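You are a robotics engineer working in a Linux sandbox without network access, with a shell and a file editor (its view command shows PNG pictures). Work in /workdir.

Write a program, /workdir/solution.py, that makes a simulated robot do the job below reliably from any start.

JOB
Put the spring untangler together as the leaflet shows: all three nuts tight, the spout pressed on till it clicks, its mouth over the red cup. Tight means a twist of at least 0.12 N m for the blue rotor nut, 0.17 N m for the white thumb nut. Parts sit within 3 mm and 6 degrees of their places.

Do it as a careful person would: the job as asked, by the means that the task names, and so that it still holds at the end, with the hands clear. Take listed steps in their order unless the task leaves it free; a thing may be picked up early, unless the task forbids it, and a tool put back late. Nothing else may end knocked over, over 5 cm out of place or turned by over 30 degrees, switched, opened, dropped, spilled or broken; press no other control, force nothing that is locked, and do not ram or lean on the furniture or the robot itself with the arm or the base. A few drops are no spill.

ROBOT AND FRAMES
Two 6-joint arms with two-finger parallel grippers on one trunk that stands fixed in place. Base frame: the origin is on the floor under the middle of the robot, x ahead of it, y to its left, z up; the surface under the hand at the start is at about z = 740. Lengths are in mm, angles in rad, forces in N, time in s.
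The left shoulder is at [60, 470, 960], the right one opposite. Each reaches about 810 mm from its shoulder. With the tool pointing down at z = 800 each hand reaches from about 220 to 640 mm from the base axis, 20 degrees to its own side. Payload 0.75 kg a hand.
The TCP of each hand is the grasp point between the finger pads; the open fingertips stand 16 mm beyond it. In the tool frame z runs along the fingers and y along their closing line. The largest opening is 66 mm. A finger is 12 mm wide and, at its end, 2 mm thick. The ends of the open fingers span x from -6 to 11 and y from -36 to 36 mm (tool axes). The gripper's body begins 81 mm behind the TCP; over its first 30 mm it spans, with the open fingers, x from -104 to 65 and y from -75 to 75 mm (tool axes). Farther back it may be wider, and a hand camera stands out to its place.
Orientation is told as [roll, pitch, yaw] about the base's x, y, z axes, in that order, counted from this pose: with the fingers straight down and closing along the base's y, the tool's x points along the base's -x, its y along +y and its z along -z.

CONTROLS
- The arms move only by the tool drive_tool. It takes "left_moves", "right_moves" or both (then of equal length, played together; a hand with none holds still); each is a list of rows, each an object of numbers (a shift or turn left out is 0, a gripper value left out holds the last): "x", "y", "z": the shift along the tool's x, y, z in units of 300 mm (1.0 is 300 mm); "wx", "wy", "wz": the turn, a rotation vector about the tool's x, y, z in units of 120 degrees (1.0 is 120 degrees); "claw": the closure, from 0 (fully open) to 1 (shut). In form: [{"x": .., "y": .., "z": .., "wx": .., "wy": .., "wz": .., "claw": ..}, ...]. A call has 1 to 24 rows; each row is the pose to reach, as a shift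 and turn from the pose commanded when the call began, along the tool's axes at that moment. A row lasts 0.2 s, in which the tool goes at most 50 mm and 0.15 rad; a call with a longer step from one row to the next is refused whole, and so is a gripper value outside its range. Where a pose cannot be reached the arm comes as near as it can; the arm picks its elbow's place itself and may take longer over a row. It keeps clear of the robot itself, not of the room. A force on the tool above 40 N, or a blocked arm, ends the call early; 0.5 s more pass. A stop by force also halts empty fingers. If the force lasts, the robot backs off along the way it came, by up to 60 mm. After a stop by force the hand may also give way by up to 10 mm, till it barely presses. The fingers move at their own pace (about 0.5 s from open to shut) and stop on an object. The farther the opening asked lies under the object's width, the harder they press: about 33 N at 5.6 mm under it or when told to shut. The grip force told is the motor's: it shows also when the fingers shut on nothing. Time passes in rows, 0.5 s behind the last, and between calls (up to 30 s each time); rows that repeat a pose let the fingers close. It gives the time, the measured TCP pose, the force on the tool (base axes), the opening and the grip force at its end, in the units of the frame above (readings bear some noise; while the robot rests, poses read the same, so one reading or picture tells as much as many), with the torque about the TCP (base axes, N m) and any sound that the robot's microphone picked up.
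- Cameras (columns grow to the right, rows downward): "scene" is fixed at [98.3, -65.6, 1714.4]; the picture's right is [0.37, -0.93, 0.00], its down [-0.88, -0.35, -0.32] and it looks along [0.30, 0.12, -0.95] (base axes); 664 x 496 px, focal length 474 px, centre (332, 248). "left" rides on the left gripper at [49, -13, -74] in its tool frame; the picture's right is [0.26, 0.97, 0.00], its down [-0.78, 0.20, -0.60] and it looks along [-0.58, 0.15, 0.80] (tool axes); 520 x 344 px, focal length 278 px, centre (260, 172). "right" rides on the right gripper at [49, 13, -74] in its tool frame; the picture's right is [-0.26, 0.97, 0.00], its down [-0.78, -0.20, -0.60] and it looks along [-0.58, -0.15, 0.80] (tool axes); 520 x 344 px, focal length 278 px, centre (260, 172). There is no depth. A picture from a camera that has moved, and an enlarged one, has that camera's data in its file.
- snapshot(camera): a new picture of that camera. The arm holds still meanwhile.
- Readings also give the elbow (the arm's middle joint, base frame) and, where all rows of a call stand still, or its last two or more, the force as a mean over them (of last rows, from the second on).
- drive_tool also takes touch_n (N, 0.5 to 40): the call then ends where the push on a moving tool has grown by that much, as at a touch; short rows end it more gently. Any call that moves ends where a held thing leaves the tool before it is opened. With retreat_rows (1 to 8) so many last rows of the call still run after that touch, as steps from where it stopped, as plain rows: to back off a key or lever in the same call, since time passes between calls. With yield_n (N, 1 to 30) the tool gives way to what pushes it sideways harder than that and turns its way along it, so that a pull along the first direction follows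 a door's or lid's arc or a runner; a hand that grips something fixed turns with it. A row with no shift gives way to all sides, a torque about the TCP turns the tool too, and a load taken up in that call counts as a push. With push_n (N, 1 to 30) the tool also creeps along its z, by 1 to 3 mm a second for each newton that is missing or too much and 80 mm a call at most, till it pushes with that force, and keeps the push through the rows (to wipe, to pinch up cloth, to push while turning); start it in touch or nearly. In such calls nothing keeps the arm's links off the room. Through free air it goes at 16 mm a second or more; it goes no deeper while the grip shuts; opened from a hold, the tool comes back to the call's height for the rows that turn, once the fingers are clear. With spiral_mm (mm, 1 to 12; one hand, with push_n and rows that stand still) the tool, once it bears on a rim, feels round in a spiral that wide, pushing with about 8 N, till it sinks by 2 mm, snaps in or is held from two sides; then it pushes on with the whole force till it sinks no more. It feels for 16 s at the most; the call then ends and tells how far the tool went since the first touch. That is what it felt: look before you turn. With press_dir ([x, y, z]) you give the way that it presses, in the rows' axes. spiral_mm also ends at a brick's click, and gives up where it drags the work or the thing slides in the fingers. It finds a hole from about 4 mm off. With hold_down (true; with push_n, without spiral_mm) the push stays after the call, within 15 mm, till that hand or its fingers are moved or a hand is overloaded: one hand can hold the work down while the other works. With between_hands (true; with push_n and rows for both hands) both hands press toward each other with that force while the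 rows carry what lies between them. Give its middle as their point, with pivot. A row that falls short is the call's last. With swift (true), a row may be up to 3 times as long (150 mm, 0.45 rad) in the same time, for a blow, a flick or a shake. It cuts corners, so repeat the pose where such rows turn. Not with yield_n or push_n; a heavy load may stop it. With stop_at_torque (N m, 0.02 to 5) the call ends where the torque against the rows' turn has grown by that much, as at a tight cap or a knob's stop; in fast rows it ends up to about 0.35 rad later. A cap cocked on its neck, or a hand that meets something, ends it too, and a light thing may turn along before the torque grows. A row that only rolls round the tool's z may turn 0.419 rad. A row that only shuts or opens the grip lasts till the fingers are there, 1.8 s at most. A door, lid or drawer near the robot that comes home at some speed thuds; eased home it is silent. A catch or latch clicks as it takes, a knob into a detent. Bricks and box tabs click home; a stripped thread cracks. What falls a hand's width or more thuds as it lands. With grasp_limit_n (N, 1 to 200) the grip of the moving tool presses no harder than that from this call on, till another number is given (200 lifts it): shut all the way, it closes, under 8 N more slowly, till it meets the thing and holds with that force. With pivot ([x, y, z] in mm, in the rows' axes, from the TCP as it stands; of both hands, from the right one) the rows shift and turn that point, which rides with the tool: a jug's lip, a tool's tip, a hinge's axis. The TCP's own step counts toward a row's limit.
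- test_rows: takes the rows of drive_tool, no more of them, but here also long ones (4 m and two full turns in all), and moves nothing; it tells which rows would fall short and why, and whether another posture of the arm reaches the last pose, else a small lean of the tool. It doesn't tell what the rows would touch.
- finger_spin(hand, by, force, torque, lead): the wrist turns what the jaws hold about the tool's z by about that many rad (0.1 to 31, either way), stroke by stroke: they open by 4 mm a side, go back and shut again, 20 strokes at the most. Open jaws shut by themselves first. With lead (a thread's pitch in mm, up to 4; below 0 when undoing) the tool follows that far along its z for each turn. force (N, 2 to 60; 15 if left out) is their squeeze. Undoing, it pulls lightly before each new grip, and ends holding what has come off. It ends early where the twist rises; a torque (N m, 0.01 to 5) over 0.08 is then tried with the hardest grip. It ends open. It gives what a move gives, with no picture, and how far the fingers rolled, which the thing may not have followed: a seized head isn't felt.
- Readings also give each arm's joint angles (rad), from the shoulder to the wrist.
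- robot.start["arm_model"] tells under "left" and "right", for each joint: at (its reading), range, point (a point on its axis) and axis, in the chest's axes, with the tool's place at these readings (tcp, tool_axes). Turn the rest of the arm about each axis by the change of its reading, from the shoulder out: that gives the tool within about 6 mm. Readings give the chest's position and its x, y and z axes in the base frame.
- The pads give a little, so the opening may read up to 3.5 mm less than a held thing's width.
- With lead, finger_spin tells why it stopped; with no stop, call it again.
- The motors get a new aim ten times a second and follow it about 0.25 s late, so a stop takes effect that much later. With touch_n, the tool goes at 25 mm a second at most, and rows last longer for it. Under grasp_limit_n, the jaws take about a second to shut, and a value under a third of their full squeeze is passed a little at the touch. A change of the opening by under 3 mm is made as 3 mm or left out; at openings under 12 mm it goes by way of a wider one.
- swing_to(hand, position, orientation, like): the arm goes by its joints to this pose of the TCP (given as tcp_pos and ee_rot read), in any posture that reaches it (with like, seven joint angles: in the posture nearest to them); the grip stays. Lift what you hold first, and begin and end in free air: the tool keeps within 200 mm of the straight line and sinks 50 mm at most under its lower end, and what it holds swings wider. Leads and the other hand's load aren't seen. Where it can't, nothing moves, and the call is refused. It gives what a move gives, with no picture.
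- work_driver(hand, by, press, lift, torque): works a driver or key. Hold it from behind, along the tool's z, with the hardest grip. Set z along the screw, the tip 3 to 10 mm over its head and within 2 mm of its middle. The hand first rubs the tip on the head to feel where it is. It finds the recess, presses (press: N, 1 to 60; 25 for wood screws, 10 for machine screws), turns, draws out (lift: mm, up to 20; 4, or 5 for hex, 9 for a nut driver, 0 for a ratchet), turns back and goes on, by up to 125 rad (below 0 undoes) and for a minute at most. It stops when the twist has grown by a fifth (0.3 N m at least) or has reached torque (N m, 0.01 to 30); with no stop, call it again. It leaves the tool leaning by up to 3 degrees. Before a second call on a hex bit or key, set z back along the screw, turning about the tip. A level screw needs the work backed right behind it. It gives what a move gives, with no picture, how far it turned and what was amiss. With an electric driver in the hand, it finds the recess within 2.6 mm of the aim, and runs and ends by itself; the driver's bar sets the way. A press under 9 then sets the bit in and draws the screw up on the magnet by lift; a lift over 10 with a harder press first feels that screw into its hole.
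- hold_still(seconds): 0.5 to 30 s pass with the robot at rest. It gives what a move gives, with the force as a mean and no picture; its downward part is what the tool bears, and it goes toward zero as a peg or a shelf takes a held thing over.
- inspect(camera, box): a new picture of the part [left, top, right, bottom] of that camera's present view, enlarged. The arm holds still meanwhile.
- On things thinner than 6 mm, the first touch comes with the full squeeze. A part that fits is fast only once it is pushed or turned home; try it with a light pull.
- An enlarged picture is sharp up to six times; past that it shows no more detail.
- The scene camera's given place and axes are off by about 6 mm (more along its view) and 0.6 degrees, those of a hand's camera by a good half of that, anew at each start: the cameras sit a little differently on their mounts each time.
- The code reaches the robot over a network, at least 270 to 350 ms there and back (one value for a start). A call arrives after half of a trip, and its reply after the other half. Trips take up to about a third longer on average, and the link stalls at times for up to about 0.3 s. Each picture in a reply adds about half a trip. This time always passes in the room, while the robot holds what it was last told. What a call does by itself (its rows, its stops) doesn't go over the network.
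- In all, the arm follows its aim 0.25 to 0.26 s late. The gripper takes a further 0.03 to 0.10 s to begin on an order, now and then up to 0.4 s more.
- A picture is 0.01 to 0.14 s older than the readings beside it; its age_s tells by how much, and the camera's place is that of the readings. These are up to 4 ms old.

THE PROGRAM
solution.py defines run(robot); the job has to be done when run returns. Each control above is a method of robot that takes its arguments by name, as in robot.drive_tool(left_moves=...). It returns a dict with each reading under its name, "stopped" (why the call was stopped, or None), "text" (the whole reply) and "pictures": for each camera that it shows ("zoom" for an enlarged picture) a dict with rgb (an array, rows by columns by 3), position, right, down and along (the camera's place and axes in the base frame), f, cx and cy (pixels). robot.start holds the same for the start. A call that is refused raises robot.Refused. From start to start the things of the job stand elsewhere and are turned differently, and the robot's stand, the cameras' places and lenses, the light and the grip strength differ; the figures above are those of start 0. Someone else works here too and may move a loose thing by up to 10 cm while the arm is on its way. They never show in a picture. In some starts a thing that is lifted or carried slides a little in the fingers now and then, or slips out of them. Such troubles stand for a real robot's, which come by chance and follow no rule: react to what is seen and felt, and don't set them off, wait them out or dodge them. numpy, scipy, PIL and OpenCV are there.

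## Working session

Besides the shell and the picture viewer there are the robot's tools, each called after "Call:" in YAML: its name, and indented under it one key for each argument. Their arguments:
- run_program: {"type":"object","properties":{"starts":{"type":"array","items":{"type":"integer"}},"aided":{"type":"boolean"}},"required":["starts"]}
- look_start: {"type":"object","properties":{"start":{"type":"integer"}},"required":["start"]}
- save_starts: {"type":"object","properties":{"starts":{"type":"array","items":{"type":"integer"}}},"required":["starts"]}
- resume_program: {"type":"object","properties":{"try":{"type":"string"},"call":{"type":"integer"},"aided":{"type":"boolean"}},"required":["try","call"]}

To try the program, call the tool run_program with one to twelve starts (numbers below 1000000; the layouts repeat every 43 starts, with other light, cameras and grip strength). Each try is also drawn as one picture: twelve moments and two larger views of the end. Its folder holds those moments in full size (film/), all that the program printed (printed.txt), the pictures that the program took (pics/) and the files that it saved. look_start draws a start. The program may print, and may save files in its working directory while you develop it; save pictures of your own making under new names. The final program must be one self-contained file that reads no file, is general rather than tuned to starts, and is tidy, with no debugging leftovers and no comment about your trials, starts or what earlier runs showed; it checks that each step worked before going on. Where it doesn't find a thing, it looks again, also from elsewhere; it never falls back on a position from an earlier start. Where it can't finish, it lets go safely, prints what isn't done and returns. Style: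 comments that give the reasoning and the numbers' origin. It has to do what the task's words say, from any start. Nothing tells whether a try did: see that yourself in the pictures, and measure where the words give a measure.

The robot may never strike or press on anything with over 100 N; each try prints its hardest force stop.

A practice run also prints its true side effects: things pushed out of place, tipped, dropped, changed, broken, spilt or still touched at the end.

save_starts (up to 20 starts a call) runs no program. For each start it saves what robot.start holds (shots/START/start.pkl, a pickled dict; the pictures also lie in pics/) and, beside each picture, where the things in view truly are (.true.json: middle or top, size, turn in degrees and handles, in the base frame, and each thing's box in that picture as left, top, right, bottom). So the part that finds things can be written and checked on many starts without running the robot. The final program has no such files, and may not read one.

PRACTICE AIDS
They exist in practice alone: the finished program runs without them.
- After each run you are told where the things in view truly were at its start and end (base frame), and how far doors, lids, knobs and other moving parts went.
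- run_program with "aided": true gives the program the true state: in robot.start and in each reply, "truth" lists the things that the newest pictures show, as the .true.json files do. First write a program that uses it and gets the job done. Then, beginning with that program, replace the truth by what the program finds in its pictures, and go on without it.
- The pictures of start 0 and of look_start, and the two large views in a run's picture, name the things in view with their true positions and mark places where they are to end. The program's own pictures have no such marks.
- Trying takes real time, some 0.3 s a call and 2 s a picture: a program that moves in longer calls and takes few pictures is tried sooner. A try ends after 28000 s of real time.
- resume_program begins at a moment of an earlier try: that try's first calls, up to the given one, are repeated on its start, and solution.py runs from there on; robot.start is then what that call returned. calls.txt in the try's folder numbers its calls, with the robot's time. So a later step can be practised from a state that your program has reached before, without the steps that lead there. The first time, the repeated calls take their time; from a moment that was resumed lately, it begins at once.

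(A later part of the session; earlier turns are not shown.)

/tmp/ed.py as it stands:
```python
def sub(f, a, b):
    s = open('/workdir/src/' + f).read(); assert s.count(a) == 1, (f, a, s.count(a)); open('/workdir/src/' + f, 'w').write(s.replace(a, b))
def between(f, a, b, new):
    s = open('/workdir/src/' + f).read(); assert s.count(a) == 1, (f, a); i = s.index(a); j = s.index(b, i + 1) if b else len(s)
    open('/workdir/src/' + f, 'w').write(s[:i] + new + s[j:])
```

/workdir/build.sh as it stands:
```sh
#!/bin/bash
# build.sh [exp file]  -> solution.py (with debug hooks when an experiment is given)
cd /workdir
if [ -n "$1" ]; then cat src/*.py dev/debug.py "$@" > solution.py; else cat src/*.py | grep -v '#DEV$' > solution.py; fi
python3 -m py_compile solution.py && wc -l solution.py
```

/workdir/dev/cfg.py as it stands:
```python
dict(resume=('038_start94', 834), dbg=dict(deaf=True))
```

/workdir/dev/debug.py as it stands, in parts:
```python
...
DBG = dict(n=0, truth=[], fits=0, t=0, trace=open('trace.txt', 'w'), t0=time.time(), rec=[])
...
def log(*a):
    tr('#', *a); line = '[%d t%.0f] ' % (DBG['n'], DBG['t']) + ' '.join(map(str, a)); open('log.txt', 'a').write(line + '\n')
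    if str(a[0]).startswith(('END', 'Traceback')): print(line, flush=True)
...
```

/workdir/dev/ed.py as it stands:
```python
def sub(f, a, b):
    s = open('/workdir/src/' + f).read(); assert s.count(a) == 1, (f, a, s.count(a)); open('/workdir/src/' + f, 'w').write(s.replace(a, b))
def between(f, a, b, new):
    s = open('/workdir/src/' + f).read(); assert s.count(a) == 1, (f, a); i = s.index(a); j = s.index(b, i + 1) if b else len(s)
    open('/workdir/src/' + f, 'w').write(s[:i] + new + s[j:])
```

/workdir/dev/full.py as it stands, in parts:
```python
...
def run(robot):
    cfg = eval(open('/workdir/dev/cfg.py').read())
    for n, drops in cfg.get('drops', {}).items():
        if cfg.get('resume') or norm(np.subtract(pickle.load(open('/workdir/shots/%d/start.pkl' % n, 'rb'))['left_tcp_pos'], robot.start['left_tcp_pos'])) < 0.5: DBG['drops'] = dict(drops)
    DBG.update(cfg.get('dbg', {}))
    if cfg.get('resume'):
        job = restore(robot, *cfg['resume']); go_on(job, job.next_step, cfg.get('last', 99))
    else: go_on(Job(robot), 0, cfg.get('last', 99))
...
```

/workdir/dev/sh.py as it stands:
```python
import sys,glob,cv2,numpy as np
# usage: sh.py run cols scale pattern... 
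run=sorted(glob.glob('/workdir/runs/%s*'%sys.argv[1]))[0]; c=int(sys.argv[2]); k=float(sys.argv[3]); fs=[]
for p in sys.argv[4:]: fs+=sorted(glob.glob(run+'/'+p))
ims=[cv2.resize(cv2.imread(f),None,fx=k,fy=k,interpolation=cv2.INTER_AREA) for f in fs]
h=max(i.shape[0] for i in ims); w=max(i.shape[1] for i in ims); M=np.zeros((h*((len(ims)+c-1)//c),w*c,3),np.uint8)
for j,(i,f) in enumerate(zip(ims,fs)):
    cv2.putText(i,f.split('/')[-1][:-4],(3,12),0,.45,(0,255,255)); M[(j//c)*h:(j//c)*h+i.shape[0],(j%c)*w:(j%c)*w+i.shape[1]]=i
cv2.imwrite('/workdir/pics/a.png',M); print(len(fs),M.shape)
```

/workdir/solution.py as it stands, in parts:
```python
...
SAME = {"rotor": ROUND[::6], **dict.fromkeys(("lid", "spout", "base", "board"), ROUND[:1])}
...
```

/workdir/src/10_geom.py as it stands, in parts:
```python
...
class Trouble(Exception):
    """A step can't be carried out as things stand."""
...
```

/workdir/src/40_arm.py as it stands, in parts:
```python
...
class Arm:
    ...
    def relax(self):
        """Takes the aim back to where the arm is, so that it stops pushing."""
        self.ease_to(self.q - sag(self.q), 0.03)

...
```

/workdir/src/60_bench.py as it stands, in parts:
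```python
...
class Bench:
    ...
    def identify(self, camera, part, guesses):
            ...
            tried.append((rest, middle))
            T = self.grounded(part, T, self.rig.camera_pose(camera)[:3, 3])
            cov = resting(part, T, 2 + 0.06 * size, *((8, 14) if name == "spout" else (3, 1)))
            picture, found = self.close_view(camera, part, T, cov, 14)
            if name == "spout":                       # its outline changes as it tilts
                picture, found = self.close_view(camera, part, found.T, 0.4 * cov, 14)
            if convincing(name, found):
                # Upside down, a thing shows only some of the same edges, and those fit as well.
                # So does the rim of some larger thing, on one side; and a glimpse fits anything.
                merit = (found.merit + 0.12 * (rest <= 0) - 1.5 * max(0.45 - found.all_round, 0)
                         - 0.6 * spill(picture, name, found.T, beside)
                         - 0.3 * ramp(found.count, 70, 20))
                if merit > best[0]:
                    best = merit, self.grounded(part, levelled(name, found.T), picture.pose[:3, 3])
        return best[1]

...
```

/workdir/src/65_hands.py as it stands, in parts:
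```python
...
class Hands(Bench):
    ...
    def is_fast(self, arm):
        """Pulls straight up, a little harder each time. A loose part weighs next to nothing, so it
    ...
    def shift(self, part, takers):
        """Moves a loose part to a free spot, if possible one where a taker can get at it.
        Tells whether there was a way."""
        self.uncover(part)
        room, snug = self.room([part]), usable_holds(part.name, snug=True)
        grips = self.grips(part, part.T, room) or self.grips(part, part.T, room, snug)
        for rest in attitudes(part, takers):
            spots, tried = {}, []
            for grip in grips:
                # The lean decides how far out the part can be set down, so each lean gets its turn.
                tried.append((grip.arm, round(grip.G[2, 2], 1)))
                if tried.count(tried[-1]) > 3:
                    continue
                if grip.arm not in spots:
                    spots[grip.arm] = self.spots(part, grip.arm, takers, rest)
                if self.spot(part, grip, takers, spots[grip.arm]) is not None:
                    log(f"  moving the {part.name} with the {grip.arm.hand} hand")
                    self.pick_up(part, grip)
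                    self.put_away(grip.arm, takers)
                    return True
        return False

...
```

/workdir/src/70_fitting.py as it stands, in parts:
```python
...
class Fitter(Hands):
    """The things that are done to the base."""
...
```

```bash
cd /workdir; cut -c1-150 runs/041_start94/log.txt | head -24; n=$(grep -m1 " pull" runs/041_start94/log.txt | awk -F'[[ ]' '{print $2}'); awk -F'[][]' -v n=$n '$2>=n-3 && $2<=n+12' runs/041_start94/trace.txt | grep -v "#   p\|TEXT stops" | cut -c1-170
```

```text
[834 t0] STEP 11 press the spout on
[849 t1516]   passing the spout to the left hand
[891 t1577]   peck 0 [ 0.67  1.    2.65  0.03 -0.1  -0.03]
[892 t1578]   press [ 3.9 -3.2 14.7] [ 1.39  1.05  2.03  0.   -0.   -0.  ]
[893 t1580]   press [ 4.3 -4.2 19.3] [ 1.53  0.81  1.92 -0.   -0.01 -0.  ]
[894 t1580]   press [ 4.5 -5.5 22.7] [ 1.72  0.7   1.91 -0.01 -0.01 -0.01]
[895 t1582]   press [ 1.  -3.5 23.9] [ 1.95  0.49  1.89 -0.01 -0.01 -0.01]
[896 t1583]   press [ 7.3 -7.6 30.4] [ 1.99  0.36  1.78 -0.01 -0.02 -0.01]
[897 t1584]   press [ 7.5 -9.2 31.5] [ 2.31  0.33  1.76 -0.02 -0.02 -0.01]
[900 t1588]   pull [ 5.  -3.8  0.9] [-0.  -0.1 -0. ]
[901 t1589]   pull [ 1.3 -0.1 -4.8] [-0.1  -0.2   0.01]
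[902 t1590]   pull [ 3.2 -3.3 -7. ] [-0.1  -0.2   0.01]
[903 t1591]   pull [ -0.6  -0.5 -11.4] [-0.1  -0.3   0.11]
[910 t1598]   seat spout 0.855346303420613 1.0 83 [ 0.54  1.31  0.13  1.06 -1.33  0.03]
[910 t1598] STEP 12 put the funnel in its socket
[947 t1657]   peck 0 [-0.3  -0.5  -0.33  0.83  2.5   0.26]
[953 t1665]   seat funnel 0.8415058437506983 0.9642857313156128 296 [ 0.29 -0.08 -0.33 -0.24  0.05 -0.  ]
[953 t1665] STEP 13 look the work over
[955 t1665]   seat cup 0.935774242053548 0.8983075022697449 197 [-0.12 -0.14  0.22  0.06 -0.14 -0.  ]
[957 t1665]   seat spout 0.866283962026426 1.0 117 [ 0.49  1.06  0.63  0.77  0.31 -0.1 ]
[958 t1665]   seat funnel 0.0 0.0 0 [0. 0. 0. 0. 0. 0.]
[962 t1679]   seat funnel 0.9370125237795772 0.9444444179534912 203 [-0.45  0.88 -0.01 -0.2  -0.19 -0.  ]
[963 t1686] END at step 14 of 14
[897] drive l 1 [407.6 143.7 926.3] F [ 7.5 -9.2 31.5] M [-0.21  0.22  0.01] o 14.2 32.8  
[898] drive l 1 [407.  144.5 923.4] F [-1.1  1.4 -1.2] M [-0.03  0.17 -0.03] o 14.2 33.4  stopped in row 1 (left hand): the force on the tool passed its limit at 40 N (th
[899] drive l 1 [407.  144.5 923.4] F [-0.3 -0.1  0.4] M [ 0.02  0.22 -0.04] o 14.2 32.5  
[900] drive l 2 [407.  144.4 923.4] F [ 5.  -3.8  0.9] M [ 0.22  0.54 -0.04] o 14.2 32.9  
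[901] drive l 1 [407.  144.3 923.4] F [ 1.3 -0.1 -4.8] M [ 0.05  0.08 -0.04] o 14.2 33.2  
[902] drive l 1 [407.  144.3 923.4] F [ 3.2 -3.3 -7. ] M [ 0.19  0.31 -0.06] o 14.2 33.0  
[903] drive l 1 [407.  144.2 923.5] F [ -0.6  -0.5 -11.4] M [ 0.09  0.06 -0.05] o 14.1 32.4  
[904] drive l 2 [407.3 144.6 923.4] F [ 7.2 -5.6  6. ] M [ 0.2   0.7  -0.05] o 14.1 32.7  
[905] drive l 1 [407.2 144.6 923.4] F [ 3.1 -2.1  1.6] M [ 0.11  0.53 -0.04] o 14.1 32.4  
[906] drive l 2 [407.7 145.1 923.5] F [-2.   2.1 -1.1] M [-0.04 -0.15  0.  ] o 29.1 0.2 {'grasp_limit_n': 200} 
[907] drive l 6 [405.3 149.1 939.5] F [ 0.1 -1.9 -4.1] M [-0.14 -0.11  0.04] o 29.1 0.1  
[908] drive l 5 [401.1 155.4 969.8] F [ 0.5 -0.7 -3.9] M [-0.16 -0.1   0.02] o 29.1 0.1  
[909]    fit base left f612 e0.57 p0.84 a0.46 n558 [-0.41 -0.2  -0.22] [-0.26  0.05  0.27] [415.11 116.6  740.01] 0.2s
[910]    fit spout left f607 e0.86 p1.00 a0.70 n83 [1.28 1.6  2.04] [ 1.1  -1.5   0.05] [407.63 140.95 892.28] 0.1s
[910] #   seat spout 0.855346303420613 1.0 83 [ 0.54  1.31  0.13  1.06 -1.33  0.03]
[910] # STEP 12 put the funnel in its socket
[911] drive r 2 [ 246.6 -400.8 1101.1] F [-1.4 -0.5 -1.6] M [ 0.08 -0.07  0.03] o 65.8 0.0 {'grasp_limit_n': 200} 
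[912] drive l 15 [ 251.   401.3 1101.8] F [ 4.  -1.7  2.5] M [-0.03 -0.2   0.  ] o 29.1 0.2  
```

```bash
cd /workdir && cat >> dev/full.py <<'EOF'
_press = Fitter.press_home
def press_home(self, part, arm):
    if DBG.pop('nopress', 0) and not self.rig.clicked:
        arm.relax(); fast = self.is_fast(arm); log('  TEST fast', fast)
        if not fast: raise Trouble('TEST loose')
    _press(self, part, arm)
Fitter.press_home = press_home
EOF
echo "dict(resume=('038_start94', 834), dbg=dict(nopress=True))" > dev/cfg.py && ./build.sh dev/full.py
```

```text
3048 solution.py
```

Call:
resume_program:
  try: "038_start94"
  call: 834

```text
start 94: the program ran to its end; ended at 1811 s after 220 calls; force stops 0; side effects: none; picture: runs/042_start94/film.png
truly, at the start (base frame, mm): untangler base middle [468.0, 113.0, 823.0], turned 87.0 degrees; orange rotor middle [239.0, 152.0, 748.0], turned 90.0 degrees; clear drum middle [518.0, 300.0, 775.0], turned -96.0 degrees; black drum lid middle [362.0, 296.0, 751.0], turned 169.0 degrees; red catch cup middle [295.0, -141.0, 764.0], turned -56.0 degrees; yellow funnel middle [511.0, -147.0, 778.0], turned 130.0 degrees; blue rotor nut middle [275.0, -11.0, 747.0], turned 7.0 degrees; white thumb nut middle [363.0, -102.0, 747.0], turned 64.0 degrees; white thumb nut middle [349.0, 183.0, 747.0], turned 176.0 degrees; grey outlet spout middle [334.0, 97.0, 749.0], turned 91.0 degrees; peg board middle [524.0, -104.0, 759.0], turned -90.0 degrees; brass thumb nut middle [413.0, -233.0, 747.0], turned -90.0 degrees; red spacer middle [473.0, -235.0, 750.0], turned -90.0 degrees; return spring middle [530.0, -235.0, 762.0], turned -90.0 degrees; ram bar middle [350.0, -290.0, 747.0], turned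 -90.0 degrees; brass thumb nut middle [413.0, -293.0, 747.0], turned -90.0 degrees
truly, at the end (base frame, mm): untangler base middle [408.0, 153.0, 823.0], turned 103.0 degrees; orange rotor middle [415.0, 120.0, 829.0], turned 178.0 degrees; clear drum middle [414.0, 121.0, 847.0], turned 171.0 degrees; black drum lid middle [415.0, 120.0, 893.0], turned 103.0 degrees; red catch cup middle [395.0, 209.0, 836.0], turned 1.0 degrees; yellow funnel middle [419.0, 102.0, 913.0], turned -142.0 degrees; blue rotor nut middle [415.0, 120.0, 844.0], turned 157.0 degrees; white thumb nut middle [466.0, 132.0, 897.0], turned 138.0 degrees; white thumb nut middle [365.0, 108.0, 897.0], turned -134.0 degrees; grey outlet spout middle [402.0, 174.0, 907.0], turned 103.0 degrees; black ball knob middle [280.0, -440.0, 753.0], turned -90.0 degrees; steel lever middle [280.0, -293.0, 754.0], turned 180.0 degrees; brass die middle [350.0, -440.0, 751.0], turned -90.0 degrees; ram bar middle [350.0, -290.0, 747.0], turned -90.0 degrees; brass thumb nut middle [413.0, -293.0, 747.0], turned -90.0 degrees; blue bridge middle [332.0, -610.0, 765.0], turned -90.0 degrees
[1054 t1811] END at step 14 of 14
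```

```bash
cd /workdir && cut -c1-150 runs/042_start94/log.txt | head -40
```

```text
[834 t0] STEP 11 press the spout on
[852 t1519]   passing the spout to the left hand
[896 t1581]   peck 0 [-1.44 -0.86 13.53  0.05  0.62 -0.05]
[906 t1593]   peck 1 [ 0.5   1.08  3.88 -0.01 -0.45  0.  ]
[908 t1596]   pull [ 1.2 -1.8  0.3] [-0.11  0.12  2.32]
[909 t1597]   pull [-0.3  0.2  0.5] [-0.11 -0.08  2.62]
[910 t1598]   pull [-1.3  3.  -1.5] [0.1  0.13 4.14]
[911 t1599]   pull [-1.3  1.2 -0.8] [ 0.49 -1.34  6.89]
[911 t1599]   TEST fast False
[911 t1599]   TEST loose
[913 t1601]   pull [ 0.1 -0.3 -0.4] [ 0.29 -0.37  3.94]
[914 t1602]   pull [ 2.  -0.8 -0.1] [ 0.87 -1.64  7.68]
[945 t1656]   peck 0 [-0.49 -0.11 11.86  0.77 -0.53 -0.05]
[955 t1668]   peck 1 [-0.19 -0.06 11.76  0.66 -0.47 -0.08]
[960 t1674]   peck 2 [-0.54  0.2  11.66  0.94 -0.53  0.25]
[975 t1691]   peck 3 [-0.73 -1.76 13.62  0.8   0.55  0.42]
[990 t1708]   peck 4 [ 0.87  0.76  3.74  0.11 -0.9   0.3 ]
[991 t1710]   press [-2.1  1.5 14.9] [ 2.32  1.07  1.88  0.   -0.02  0.01]
[998 t1717]   seat spout 0.8376925676640437 1.0 78 [ 0.4   1.24  0.26  1.07 -1.4   0.53]
[998 t1717] STEP 12 put the funnel in its socket
[1036 t1778]   peck 0 [ 0.5  -1.71 -0.98 -0.17  0.06 -0.14]
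[1042 t1785]   seat funnel 0.8670528281173955 0.9642857313156128 296 [ 0.63  0.07 -0.17 -0.26  0.01  0.  ]
[1042 t1785] STEP 13 look the work over
[1044 t1785]   seat cup 0.9316917407588861 0.889478862285614 199 [-0.23 -0.14  0.41  0.06 -0.16 -0.  ]
[1046 t1785]   seat spout 0.8016477264571075 0.9090907573699951 99 [ 0.7   1.44  0.34  1.03  0.24 -0.22]
[1047 t1785]   seat funnel 0.0 0.0 0 [0. 0. 0. 0. 0. 0.]
[1052 t1802]   seat funnel 0.9436975234861038 0.9572433233261108 220 [ 0.02  0.25 -0.27 -0.02 -0.07  0.  ]
[1054 t1811] END at step 14 of 14
```

```bash
cd /workdir && for s in 65 110 102 50 101 108 87 103 3 22 11; do echo "== $s"; grep -v "peck\|seat\|turned\|tighten\|stroke\|press \|STEP\|drawn\|calibrated\|passing\|END" runs/038_start$s/log.txt | sed 's/ t[0-9]*\]  */] /; s/moving the/mv/; s/with the //; s/ hand$//' | cut -c1-110 | tr '\n' ';'; echo; echo -n "   pecks: "; awk '/STEP/{if(n)printf "%s:%d ", s, n; n=0; s=$4} /peck/{n++} END{print ""}' runs/038_start$s/log.txt; done
```

```text
== 65
[268] mv blue nut right;[289] mv white nut right;[315] mv cup right;[321] the cup isn't where it was;[400] mv cup right;[422] drawing the base by [-131. -100.] mm right;[451] drawing the base by [-111.  -89.] mm right;[480] drawing the base by [-56. -54.] mm right;[510] mv spout left;[772] mv lid left;[1162] mv funnel right;[1209] the funnel has slipped out of the fingers;
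   pecks: 3:1 4:1 5:1 6:1 7:1 8:1 10:1 11:1 12:1 
== 110
[268] mv rotor left;[297] mv rotor right;[326] mv white nut right;[357] mv spout left;[385] drawing the base by [-178.  -27.] mm right;[412] mv lid left;[444] mv spout right;[476] drawing the base by [-79. 115.] mm left;[516] mv rotor right;[591] mv blue nut right;[846] mv white nut right;[853] the white nut isn't where it was;[905] mv white nut right;[913] the white nut isn't where it was;[980] mv white nut right;[1108] mv white nut right;[1284] mv cup right;
   pecks: 3:1 4:1 5:1 6:1 7:1 8:2 10:1 11:1 12:1 
== 102
[145] mv spout right;[171] mv funnel right;[200] drawing the base by [-137. -116.] mm right;[299] the blue nut isn't where it was;[323] mv blue nut left;
   pecks: 3:1 4:1 5:1 6:2 7:1 8:1 10:1 11:1 12:1 
== 50
[144] mv rotor left;[166] mv lid left;[191] drawing the base by [-121.  131.] mm left;[705] mv cup right;
   pecks: 3:1 4:1 5:1 6:1 7:1 8:1 10:1 11:1 12:1 
== 101
[147] mv lid right;[189] mv rotor left;[213] drawing the base by [-76. 141.] mm left;[289] mv blue nut right;[557] mv white nut right;[662] mv white nut right;[837] mv spout right;
   pecks: 3:1 4:1 5:1 6:3 7:1 8:1 10:1 11:1 12:1 
== 108
[150] mv blue nut right;[179] mv white nut right;[185] the white nut isn't where it was;[214] mv white nut right;[239] mv cup right;[265] drawing the base by [-139. -106.] mm right;[298] drawing the base by [-77. -73.] mm right;[332] mv spout left;[587] the drum lay badly in the fingers;[629] mv lid left;[1014] the right arm can't reach along that line;[1068] mv funnel right;
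   pecks: 3:1 4:1 5:1 6:1 7:1 8:1 10:1 11:1 12:1 
== 87
[145] mv blue nut left;[170] mv drum left;[199] mv lid left;[226] drawing the base by [-105.   93.] mm left;[530] mv white nut right;[638] mv white nut right;
   pecks: 3:1 4:1 5:1 6:1 7:1 8:1 10:1 11:1 12:1 
== 103
[143] mv rotor left;[169] mv lid left;[194] drawing the base by [-87. 122.] mm left;[221] drawing the base by [-61.  57.] mm left;[293] mv blue nut right;
   pecks: 3:1 4:1 5:1 6:1 7:1 8:1 10:1 11:1 12:1 
== 3
[146] mv spout left;[170] mv rotor left;[195] mv lid left;[218] drawing the base by [-99. 138.] mm left;[243] drawing the base by [-100.  112.] mm left;[289] the rotor isn't where it was;[354] mv blue nut right;[581] the lid has slipped out of the fingers;[672] mv white nut right;[769] mv white nut right;[1032] mv funnel right;
   pecks: 3:1 4:1 5:1 6:2 7:1 8:1 10:1 11:1 12:1 
== 22
[145] mv blue nut right;[171] mv white nut right;[199] mv cup right;[224] drawing the base by [-131. -101.] mm right;[259] drawing the base by [-63. -61.] mm right;[290] mv spout left;[528] the left arm has no clear way;[567] mv lid left;[615] the lid has slipped out of the fingers;[980] mv funnel right;
   pecks: 3:2 4:1 5:1 6:1 7:1 8:1 10:1 11:1 12:1 
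== 11
[182] mv spout right;[206] mv rotor right;[230] mv blue nut right;[255] mv white nut left;[280] mv spout left;[306] drawing the base by [-111.  -67.] mm right;[603] mv white nut right;[936] mv funnel right;
   pecks: 3:1 4:1 5:1 6:1 7:1 8:1 10:1 11:1 12:1 
```

```bash
cd /workdir && f(){ awk -F'[][]' -v a=$2 -v b=$3 '$2>=a && $2<=b' runs/038_start$1/trace.txt | grep "${4:-fit\|#}" | cut -c1-160; }; echo 110; f 110 846 854; f 110 855 914 "fit white\|#"; f 110 915 990 "fit white.*e0.[6-9]\|#"; echo 108; f 108 179 186; f 108 570 588; f 108 1005 1016 ".";  echo 22; f 22 522 530 "."
```

```text
110
[846]    fit lid left f510 e0.83 p0.95 a0.75 n247 [-0.3  -0.34 -0.81] [ 0.39  0.05 -0.03] [377.42  93.82 881.29] 0.1s
[846] #   seat lid 0.8289218877225293 0.9523809552192688 247 [-0.32 -0.28 -0.72  0.39  0.05 -0.03]
[846] # STEP 7 run the first white nut down
[846] #   moving the white nut with the right hand
[852]    fit white nut right f970 e0.08 p0.00 a0.06 n132 [-0.91 -2.38 -0.03] [ 0.01  0.01 -0.  ] [ 300.96 -221.18  739.81] 0.1s
[853]    fit white nut right f597 e0.03 p0.00 a0.10 n17 [-15.87  42.47  -3.72] [-1.49 -0.58 -0.  ] [ 256.06 -235.99  736.12] 0.1s
[853] #   the white nut isn't where it was
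[856]    fit white nut scene f3732 e0.21 p0.04 a0.22 n135 [-0.    0.05 -0.04] [-0.01  0.03  0.  ] [ 287.16 -273.82  739.96] 0.1s
[866]    fit white nut right f1677 e0.62 p0.94 a0.54 n133 [-0.16 -0.1  -0.29] [-0.18 -0.23 -0.  ] [ 287.   -273.97  739.71] 0.1s
[888]    fit white nut scene f3732 e0.19 p1.00 a0.13 n131 [ 3.75 -7.01  0.72] [-15.34  -0.34  -0.03] [291.06 161.22 758.35] 0.1s
[889]    fit white nut scene f3732 e0.30 p1.00 a0.15 n135 [-1.62 -1.32  1.3 ] [ 3.97  0.67 -0.01] [665.79  88.91 753.72] 0.1s
[890]    fit white nut scene f3732 e0.15 p0.87 a0.08 n135 [ 0.32  0.9  -1.05] [0.03 0.18 0.  ] [279.92 174.91 748.95] 0.1s
[891]    fit white nut scene f3770 e0.13 p0.93 a0.07 n106 [ 1.56 -0.45 -0.25] [-0.06  0.02 -0.  ] [284.15 165.5  765.25] 0.1s
[892]    fit white nut scene f3732 e0.18 p0.92 a0.04 n135 [ 0.78 -0.23  0.43] [ 0.01  0.15 -0.  ] [662.44 202.8  740.43] 0.1s
[893]    fit white nut scene f3732 e0.11 p0.93 a0.04 n147 [ 1.63  3.65 -3.47] [-0.09  0.12 -0.  ] [663.28 199.38 758.47] 0.1s
[894]    fit white nut scene f3736 e0.19 p0.96 a0.05 n134 [ 7.29  8.03 -0.39] [-0.15  0.22 -0.  ] [665.91 118.14 739.61] 0.1s
[895]    fit white nut scene f3732 e0.16 p0.87 a0.07 n111 [-1.74  8.9  -7.13] [-0.23 -0.    0.  ] [280.86 170.96 742.87] 0.1s
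[903]    fit white nut left f1648 e0.93 p1.00 a0.22 n102 [ 0.64  0.74 -0.78] [ 1.7  -3.12  0.  ] [375.47  46.22 761.46] 0.1s
[904]    fit white nut left f1661 e0.89 p1.00 a0.21 n97 [ 2.3   6.93 -0.15] [ 1.64 -2.95  0.  ] [369.33  42.87 759.8 ] 0.1s
[905]    fit white nut left f1677 e0.16 p0.95 a0.09 n126 [-1.54 -1.05  0.5 ] [ 0.07 -0.05  0.  ] [442.41  78.99 750.5 ] 0.1s
[905] #   moving the white nut with the right hand
[912]    fit white nut right f983 e0.09 p0.85 a0.07 n99 [ -0.1  -23.96  -0.1 ] [6.61 0.04 0.  ] [354.35  34.97 762.18] 0.1s
[913]    fit white nut right f615 e0.22 p0.83 a0.07 n133 [ -9.95 -16.18  -8.24] [52.81 -6.69  0.24] [357.34  45.82 772.03] 0.1s
[913] #   the white nut isn't where it was
[928]    fit white nut right f1648 e0.62 p0.95 a0.52 n133 [ 0.11  0.3  -0.38] [-0.25  0.15 -0.  ] [ 287.15 -273.67  739.61] 0.1s
[964]    fit white nut left f1648 e0.76 p1.00 a0.04 n128 [-0.15  1.52 -0.22] [ 1.72 -0.46 -0.  ] [437.37  82.11 762.25] 0.1s
[965]    fit white nut left f1661 e0.81 p0.99 a0.05 n120 [0.2  0.1  0.02] [ 1.68 -0.48 -0.  ] [379.39 189.95 761.9 ] 0.1s
[977]    fit white nut left f1661 e0.83 p0.90 a0.64 n135 [ 1.41 -0.19  0.78] [ 0.56  0.16 -0.  ] [ 343.07 -140.75  740.78] 0.1s
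[980] #   moving the white nut with the right hand
108
[179]    fit blue nut right f1025 e0.55 p0.95 a0.41 n128 [ 0.19  1.39 -0.52] [-0.26  0.24 -0.  ] [289.82  -8.09 739.94] 0.1s
[179] #   moving the white nut with the right hand
[184]    fit white nut right f928 e0.05 p0.00 a0.06 n132 [-1.22  1.89  0.03] [-0.    0.01  0.  ] [ 362.78 -113.7   740.03] 0.7s
[185]    fit white nut right f579 e0.04 p0.00 a0.09 n19 [-39.29 -21.15  -3.37] [ 0.75 -1.39 -0.  ] [ 324.71 -136.74  736.63] 0.5s
[185] #   the white nut isn't where it was
[572]    fit drum left f487 e0.66 p0.00 a0.58 n302 [-0.04 -0.51 -0.76] [0.1  0.09 0.  ] [562.36 170.3  738.87] 0.1s
[577]    fit drum left f401 e0.64 p0.00 a0.44 n208 [-3.03 -1.75 -0.23] [-0.03 -1.05  0.  ] [557.97 168.66 772.07] 0.1s
[580]    fit drum left f406 e0.56 p0.00 a0.27 n209 [-0.7  -0.09 -0.58] [-0.08  0.57 -0.  ] [329.98  19.75 769.07] 0.1s
[587]    fit drum left f523 e0.57 p0.00 a0.50 n310 [-1.76  1.82  0.14] [ 0.15 -0.2   0.  ] [331.76  19.23 739.31] 0.1s
[587] #   the drum lay badly in the fingers
[1005] drive l 6 [418.3 126.4 791.3] F [-0.1 -1.5 -4.9] M [-0.17 -0.11 -0.1 ] o 14.3 32.9  
[1006]    fit spout left f373 e0.75 p0.66 a0.45 n82 [ 2.62  1.13 -2.09] [ 0.66 -2.69 -0.18] [479.46 136.99 787.49] 0.1s
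[1006] #   passing the spout to the right hand
[1007] drive l 24 [ 347.5  -43.6 1037.4] F [ 3.2 -3.1 -3. ] M [ 0.17  0.02 -0.11] o 14.3 33.1  
[1008] drive l 3 [ 341.3  -51.4 1067.8] F [ 2.7 -2.5 -2.2] M [ 0.21  0.02 -0.15] o 14.3 33.7  
[1009]    fit spout left f366 e0.74 p0.81 a0.62 n81 [0.52 0.38 1.3 ] [1.36 0.41 0.76] [ 303.45  -42.53 1020.62] 0.1s
[1010] drive r 2 [ 247.3 -402.  1102.5] F [1. 1. 1.] M [0.01 0.02 0.05] o 61.0 0.0 {'grasp_limit_n': 200} 
[1011] drive r 24 [ 298.5 -192.5 1078. ] F [-0.1 -0.2  1.9] M [-0.08  0.06  0.01] o 61.0 0.0  
[1012] drive r 10 [ 285.7 -108.  1076.2] F [-0.8 -2.1  0.7] M [-0.15  0.04  0.02] o 61.0 0.0  
[1013] drive r 2 [ 284.9 -107.2 1076.7] F [-0.5  0.2  1.9] M [-0.18  0.05  0.09] o 66.0 0.1  
[1014]    fit spout right f631 e0.87 p1.00 a0.70 n78 [1.41 0.83 7.04] [-2.81 -0.85  0.71] [ 303.23  -46.62 1024.57] 0.2s
[1014] #   the right arm can't reach along that line
[1015] drive r 24 [ 281.5 -320.  1085.3] F [ 0.7  0.3 -3.3] M [ 0.14 -0.1  -0.01] o 66.0 0.0  
[1016] drive r 11 [ 248.8 -400.8 1100.7] F [ 0.8  0.7 -2.6] M [ 0.08 -0.18  0.04] o 66.0 0.0  
22
[522] drive l 1 [536.9 199.9 808. ] F [-1.9  0.5  2.8] M [0.08 0.12 0.14] o 15.6 0.0  
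[523] drive l 1 [536.7 200.5 807.2] F [0.2 0.3 2.3] M [ 0.04  0.01 -0.03] o 15.6 0.1  
[524] drive l 1 [536.2 201.6 806.8] F [-1.6  1.1  2.3] M [-0.09 -0.11 -0.09] o 15.6 0.1  
[524]    home True 3
[525] drive l 2 [536.7 202.1 807. ] F [-1.4  2.   2.2] M [-0.14  0.03  0.02] o 3.4 32.8 {'grasp_limit_n': 200} 
[526] drive l 5 [535.9 202.5 815.1] F [ 2.  -1.  -5.5] M [-0.06 -0.13 -0.13] o 3.4 33.3  
[527] drive l 7 [536.4 202.2 842. ] F [ 2.9 -2.9 -5.2] M [-0.07 -0.11 -0.17] o 3.4 33.0  
[528]    fit drum left f415 e0.72 p0.00 a0.46 n203 [-1.17 -0.72  0.15] [-0.36 -1.32 -0.  ] [560.12 171.74 774.44] 0.1s
[528] #   the left arm has no clear way
[529] drive l 1 [536.5 201.6 842.9] F [ 0.9 -1.5  0.7] M [0.2  0.12 0.11] o 3.4 32.4  
[530] drive l 5 [535.8 201.6 850.1] F [ 0.9  0.1 -5.3] M [-0.11 -0.12 -0.1 ] o 3.4 33.8  
```

```bash
cd /workdir && python3 dev/sh.py 038_start110 3 0.7 'fits/0903_*' 'fits/0904_*' 'fits/0964_*' 'fits/0965_*' 'fits/0977_*' 'fits/0912_*' 2>&1 | tail -1
```

```text
6 (482, 1092, 3)
```

View /workdir/pics/a.png

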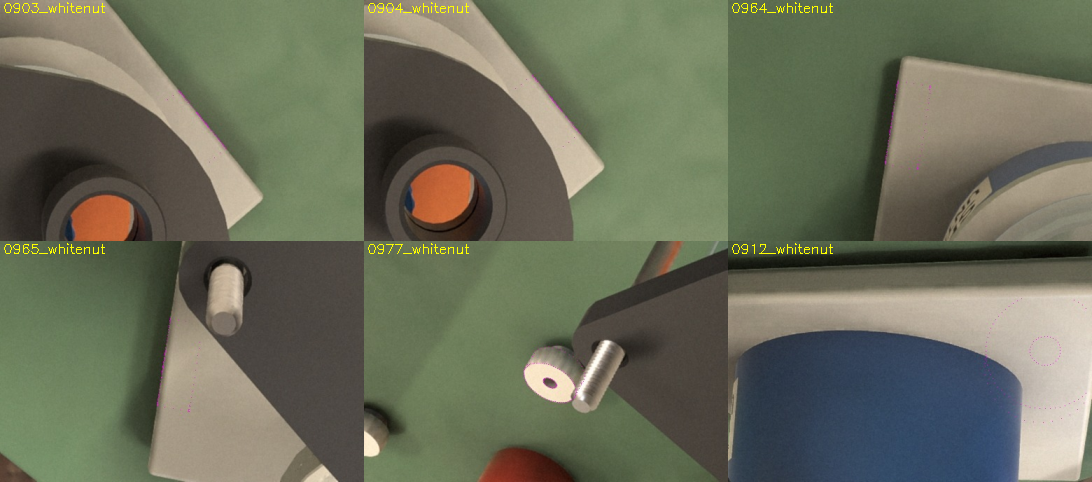

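```bash
cd /workdir && cat > /tmp/e.py <<'EOF'
import sys; sys.path.insert(0, '/workdir/dev')
from ed import *
sub('60_bench.py', '''                # So does the rim of some larger thing, on one side; and a glimpse fits anything.
                merit = (found.merit + 0.12 * (rest <= 0) - 1.5 * max(0.45 - found.all_round, 0)
''', '''                # So does the rim of some larger thing, on one side, and any straight edge fits the
                # circles of a thing on its side. A mere glimpse fits anything.
                lopsided = max(0.45 - found.all_round, 0) * (3 if abs(found.T[2, 2]) < 0.3
                                                             and name != "spout" else 1.5)
                merit = (found.merit + 0.12 * (rest <= 0) - lopsided
''')
EOF
python3 /tmp/e.py && python3 - <<'EOF'
import re
s = open('/workdir/src/60_bench.py').read()
a = '''                lopsided = max(0.45 - found.all_round, 0) * (3 if abs(found.T[2, 2]) < 0.3
                                                             and name != "spout" else 1.5)
                merit = (found.merit + 0.12 * (rest <= 0) - lopsided
'''
b = '''                on_side = name not in SAME and abs(found.T[2, 2]) < 0.3
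                merit = (found.merit + 0.12 * (rest <= 0)
                         - (3 if on_side else 1.5) * max(0.45 - found.all_round, 0)
'''
assert a in s; open('/workdir/src/60_bench.py', 'w').write(s.replace(a, b))
EOF
echo "dict()" > dev/cfg.py && ./build.sh && awk 'length>100{print FNR": "$0}' solution.py; cp solution.py /tmp/clean_042.py; ./build.sh dev/full.py; ls runs | tail -3
```

```text
2888 solution.py
3051 solution.py
040_start94
041_start94
042_start94
```

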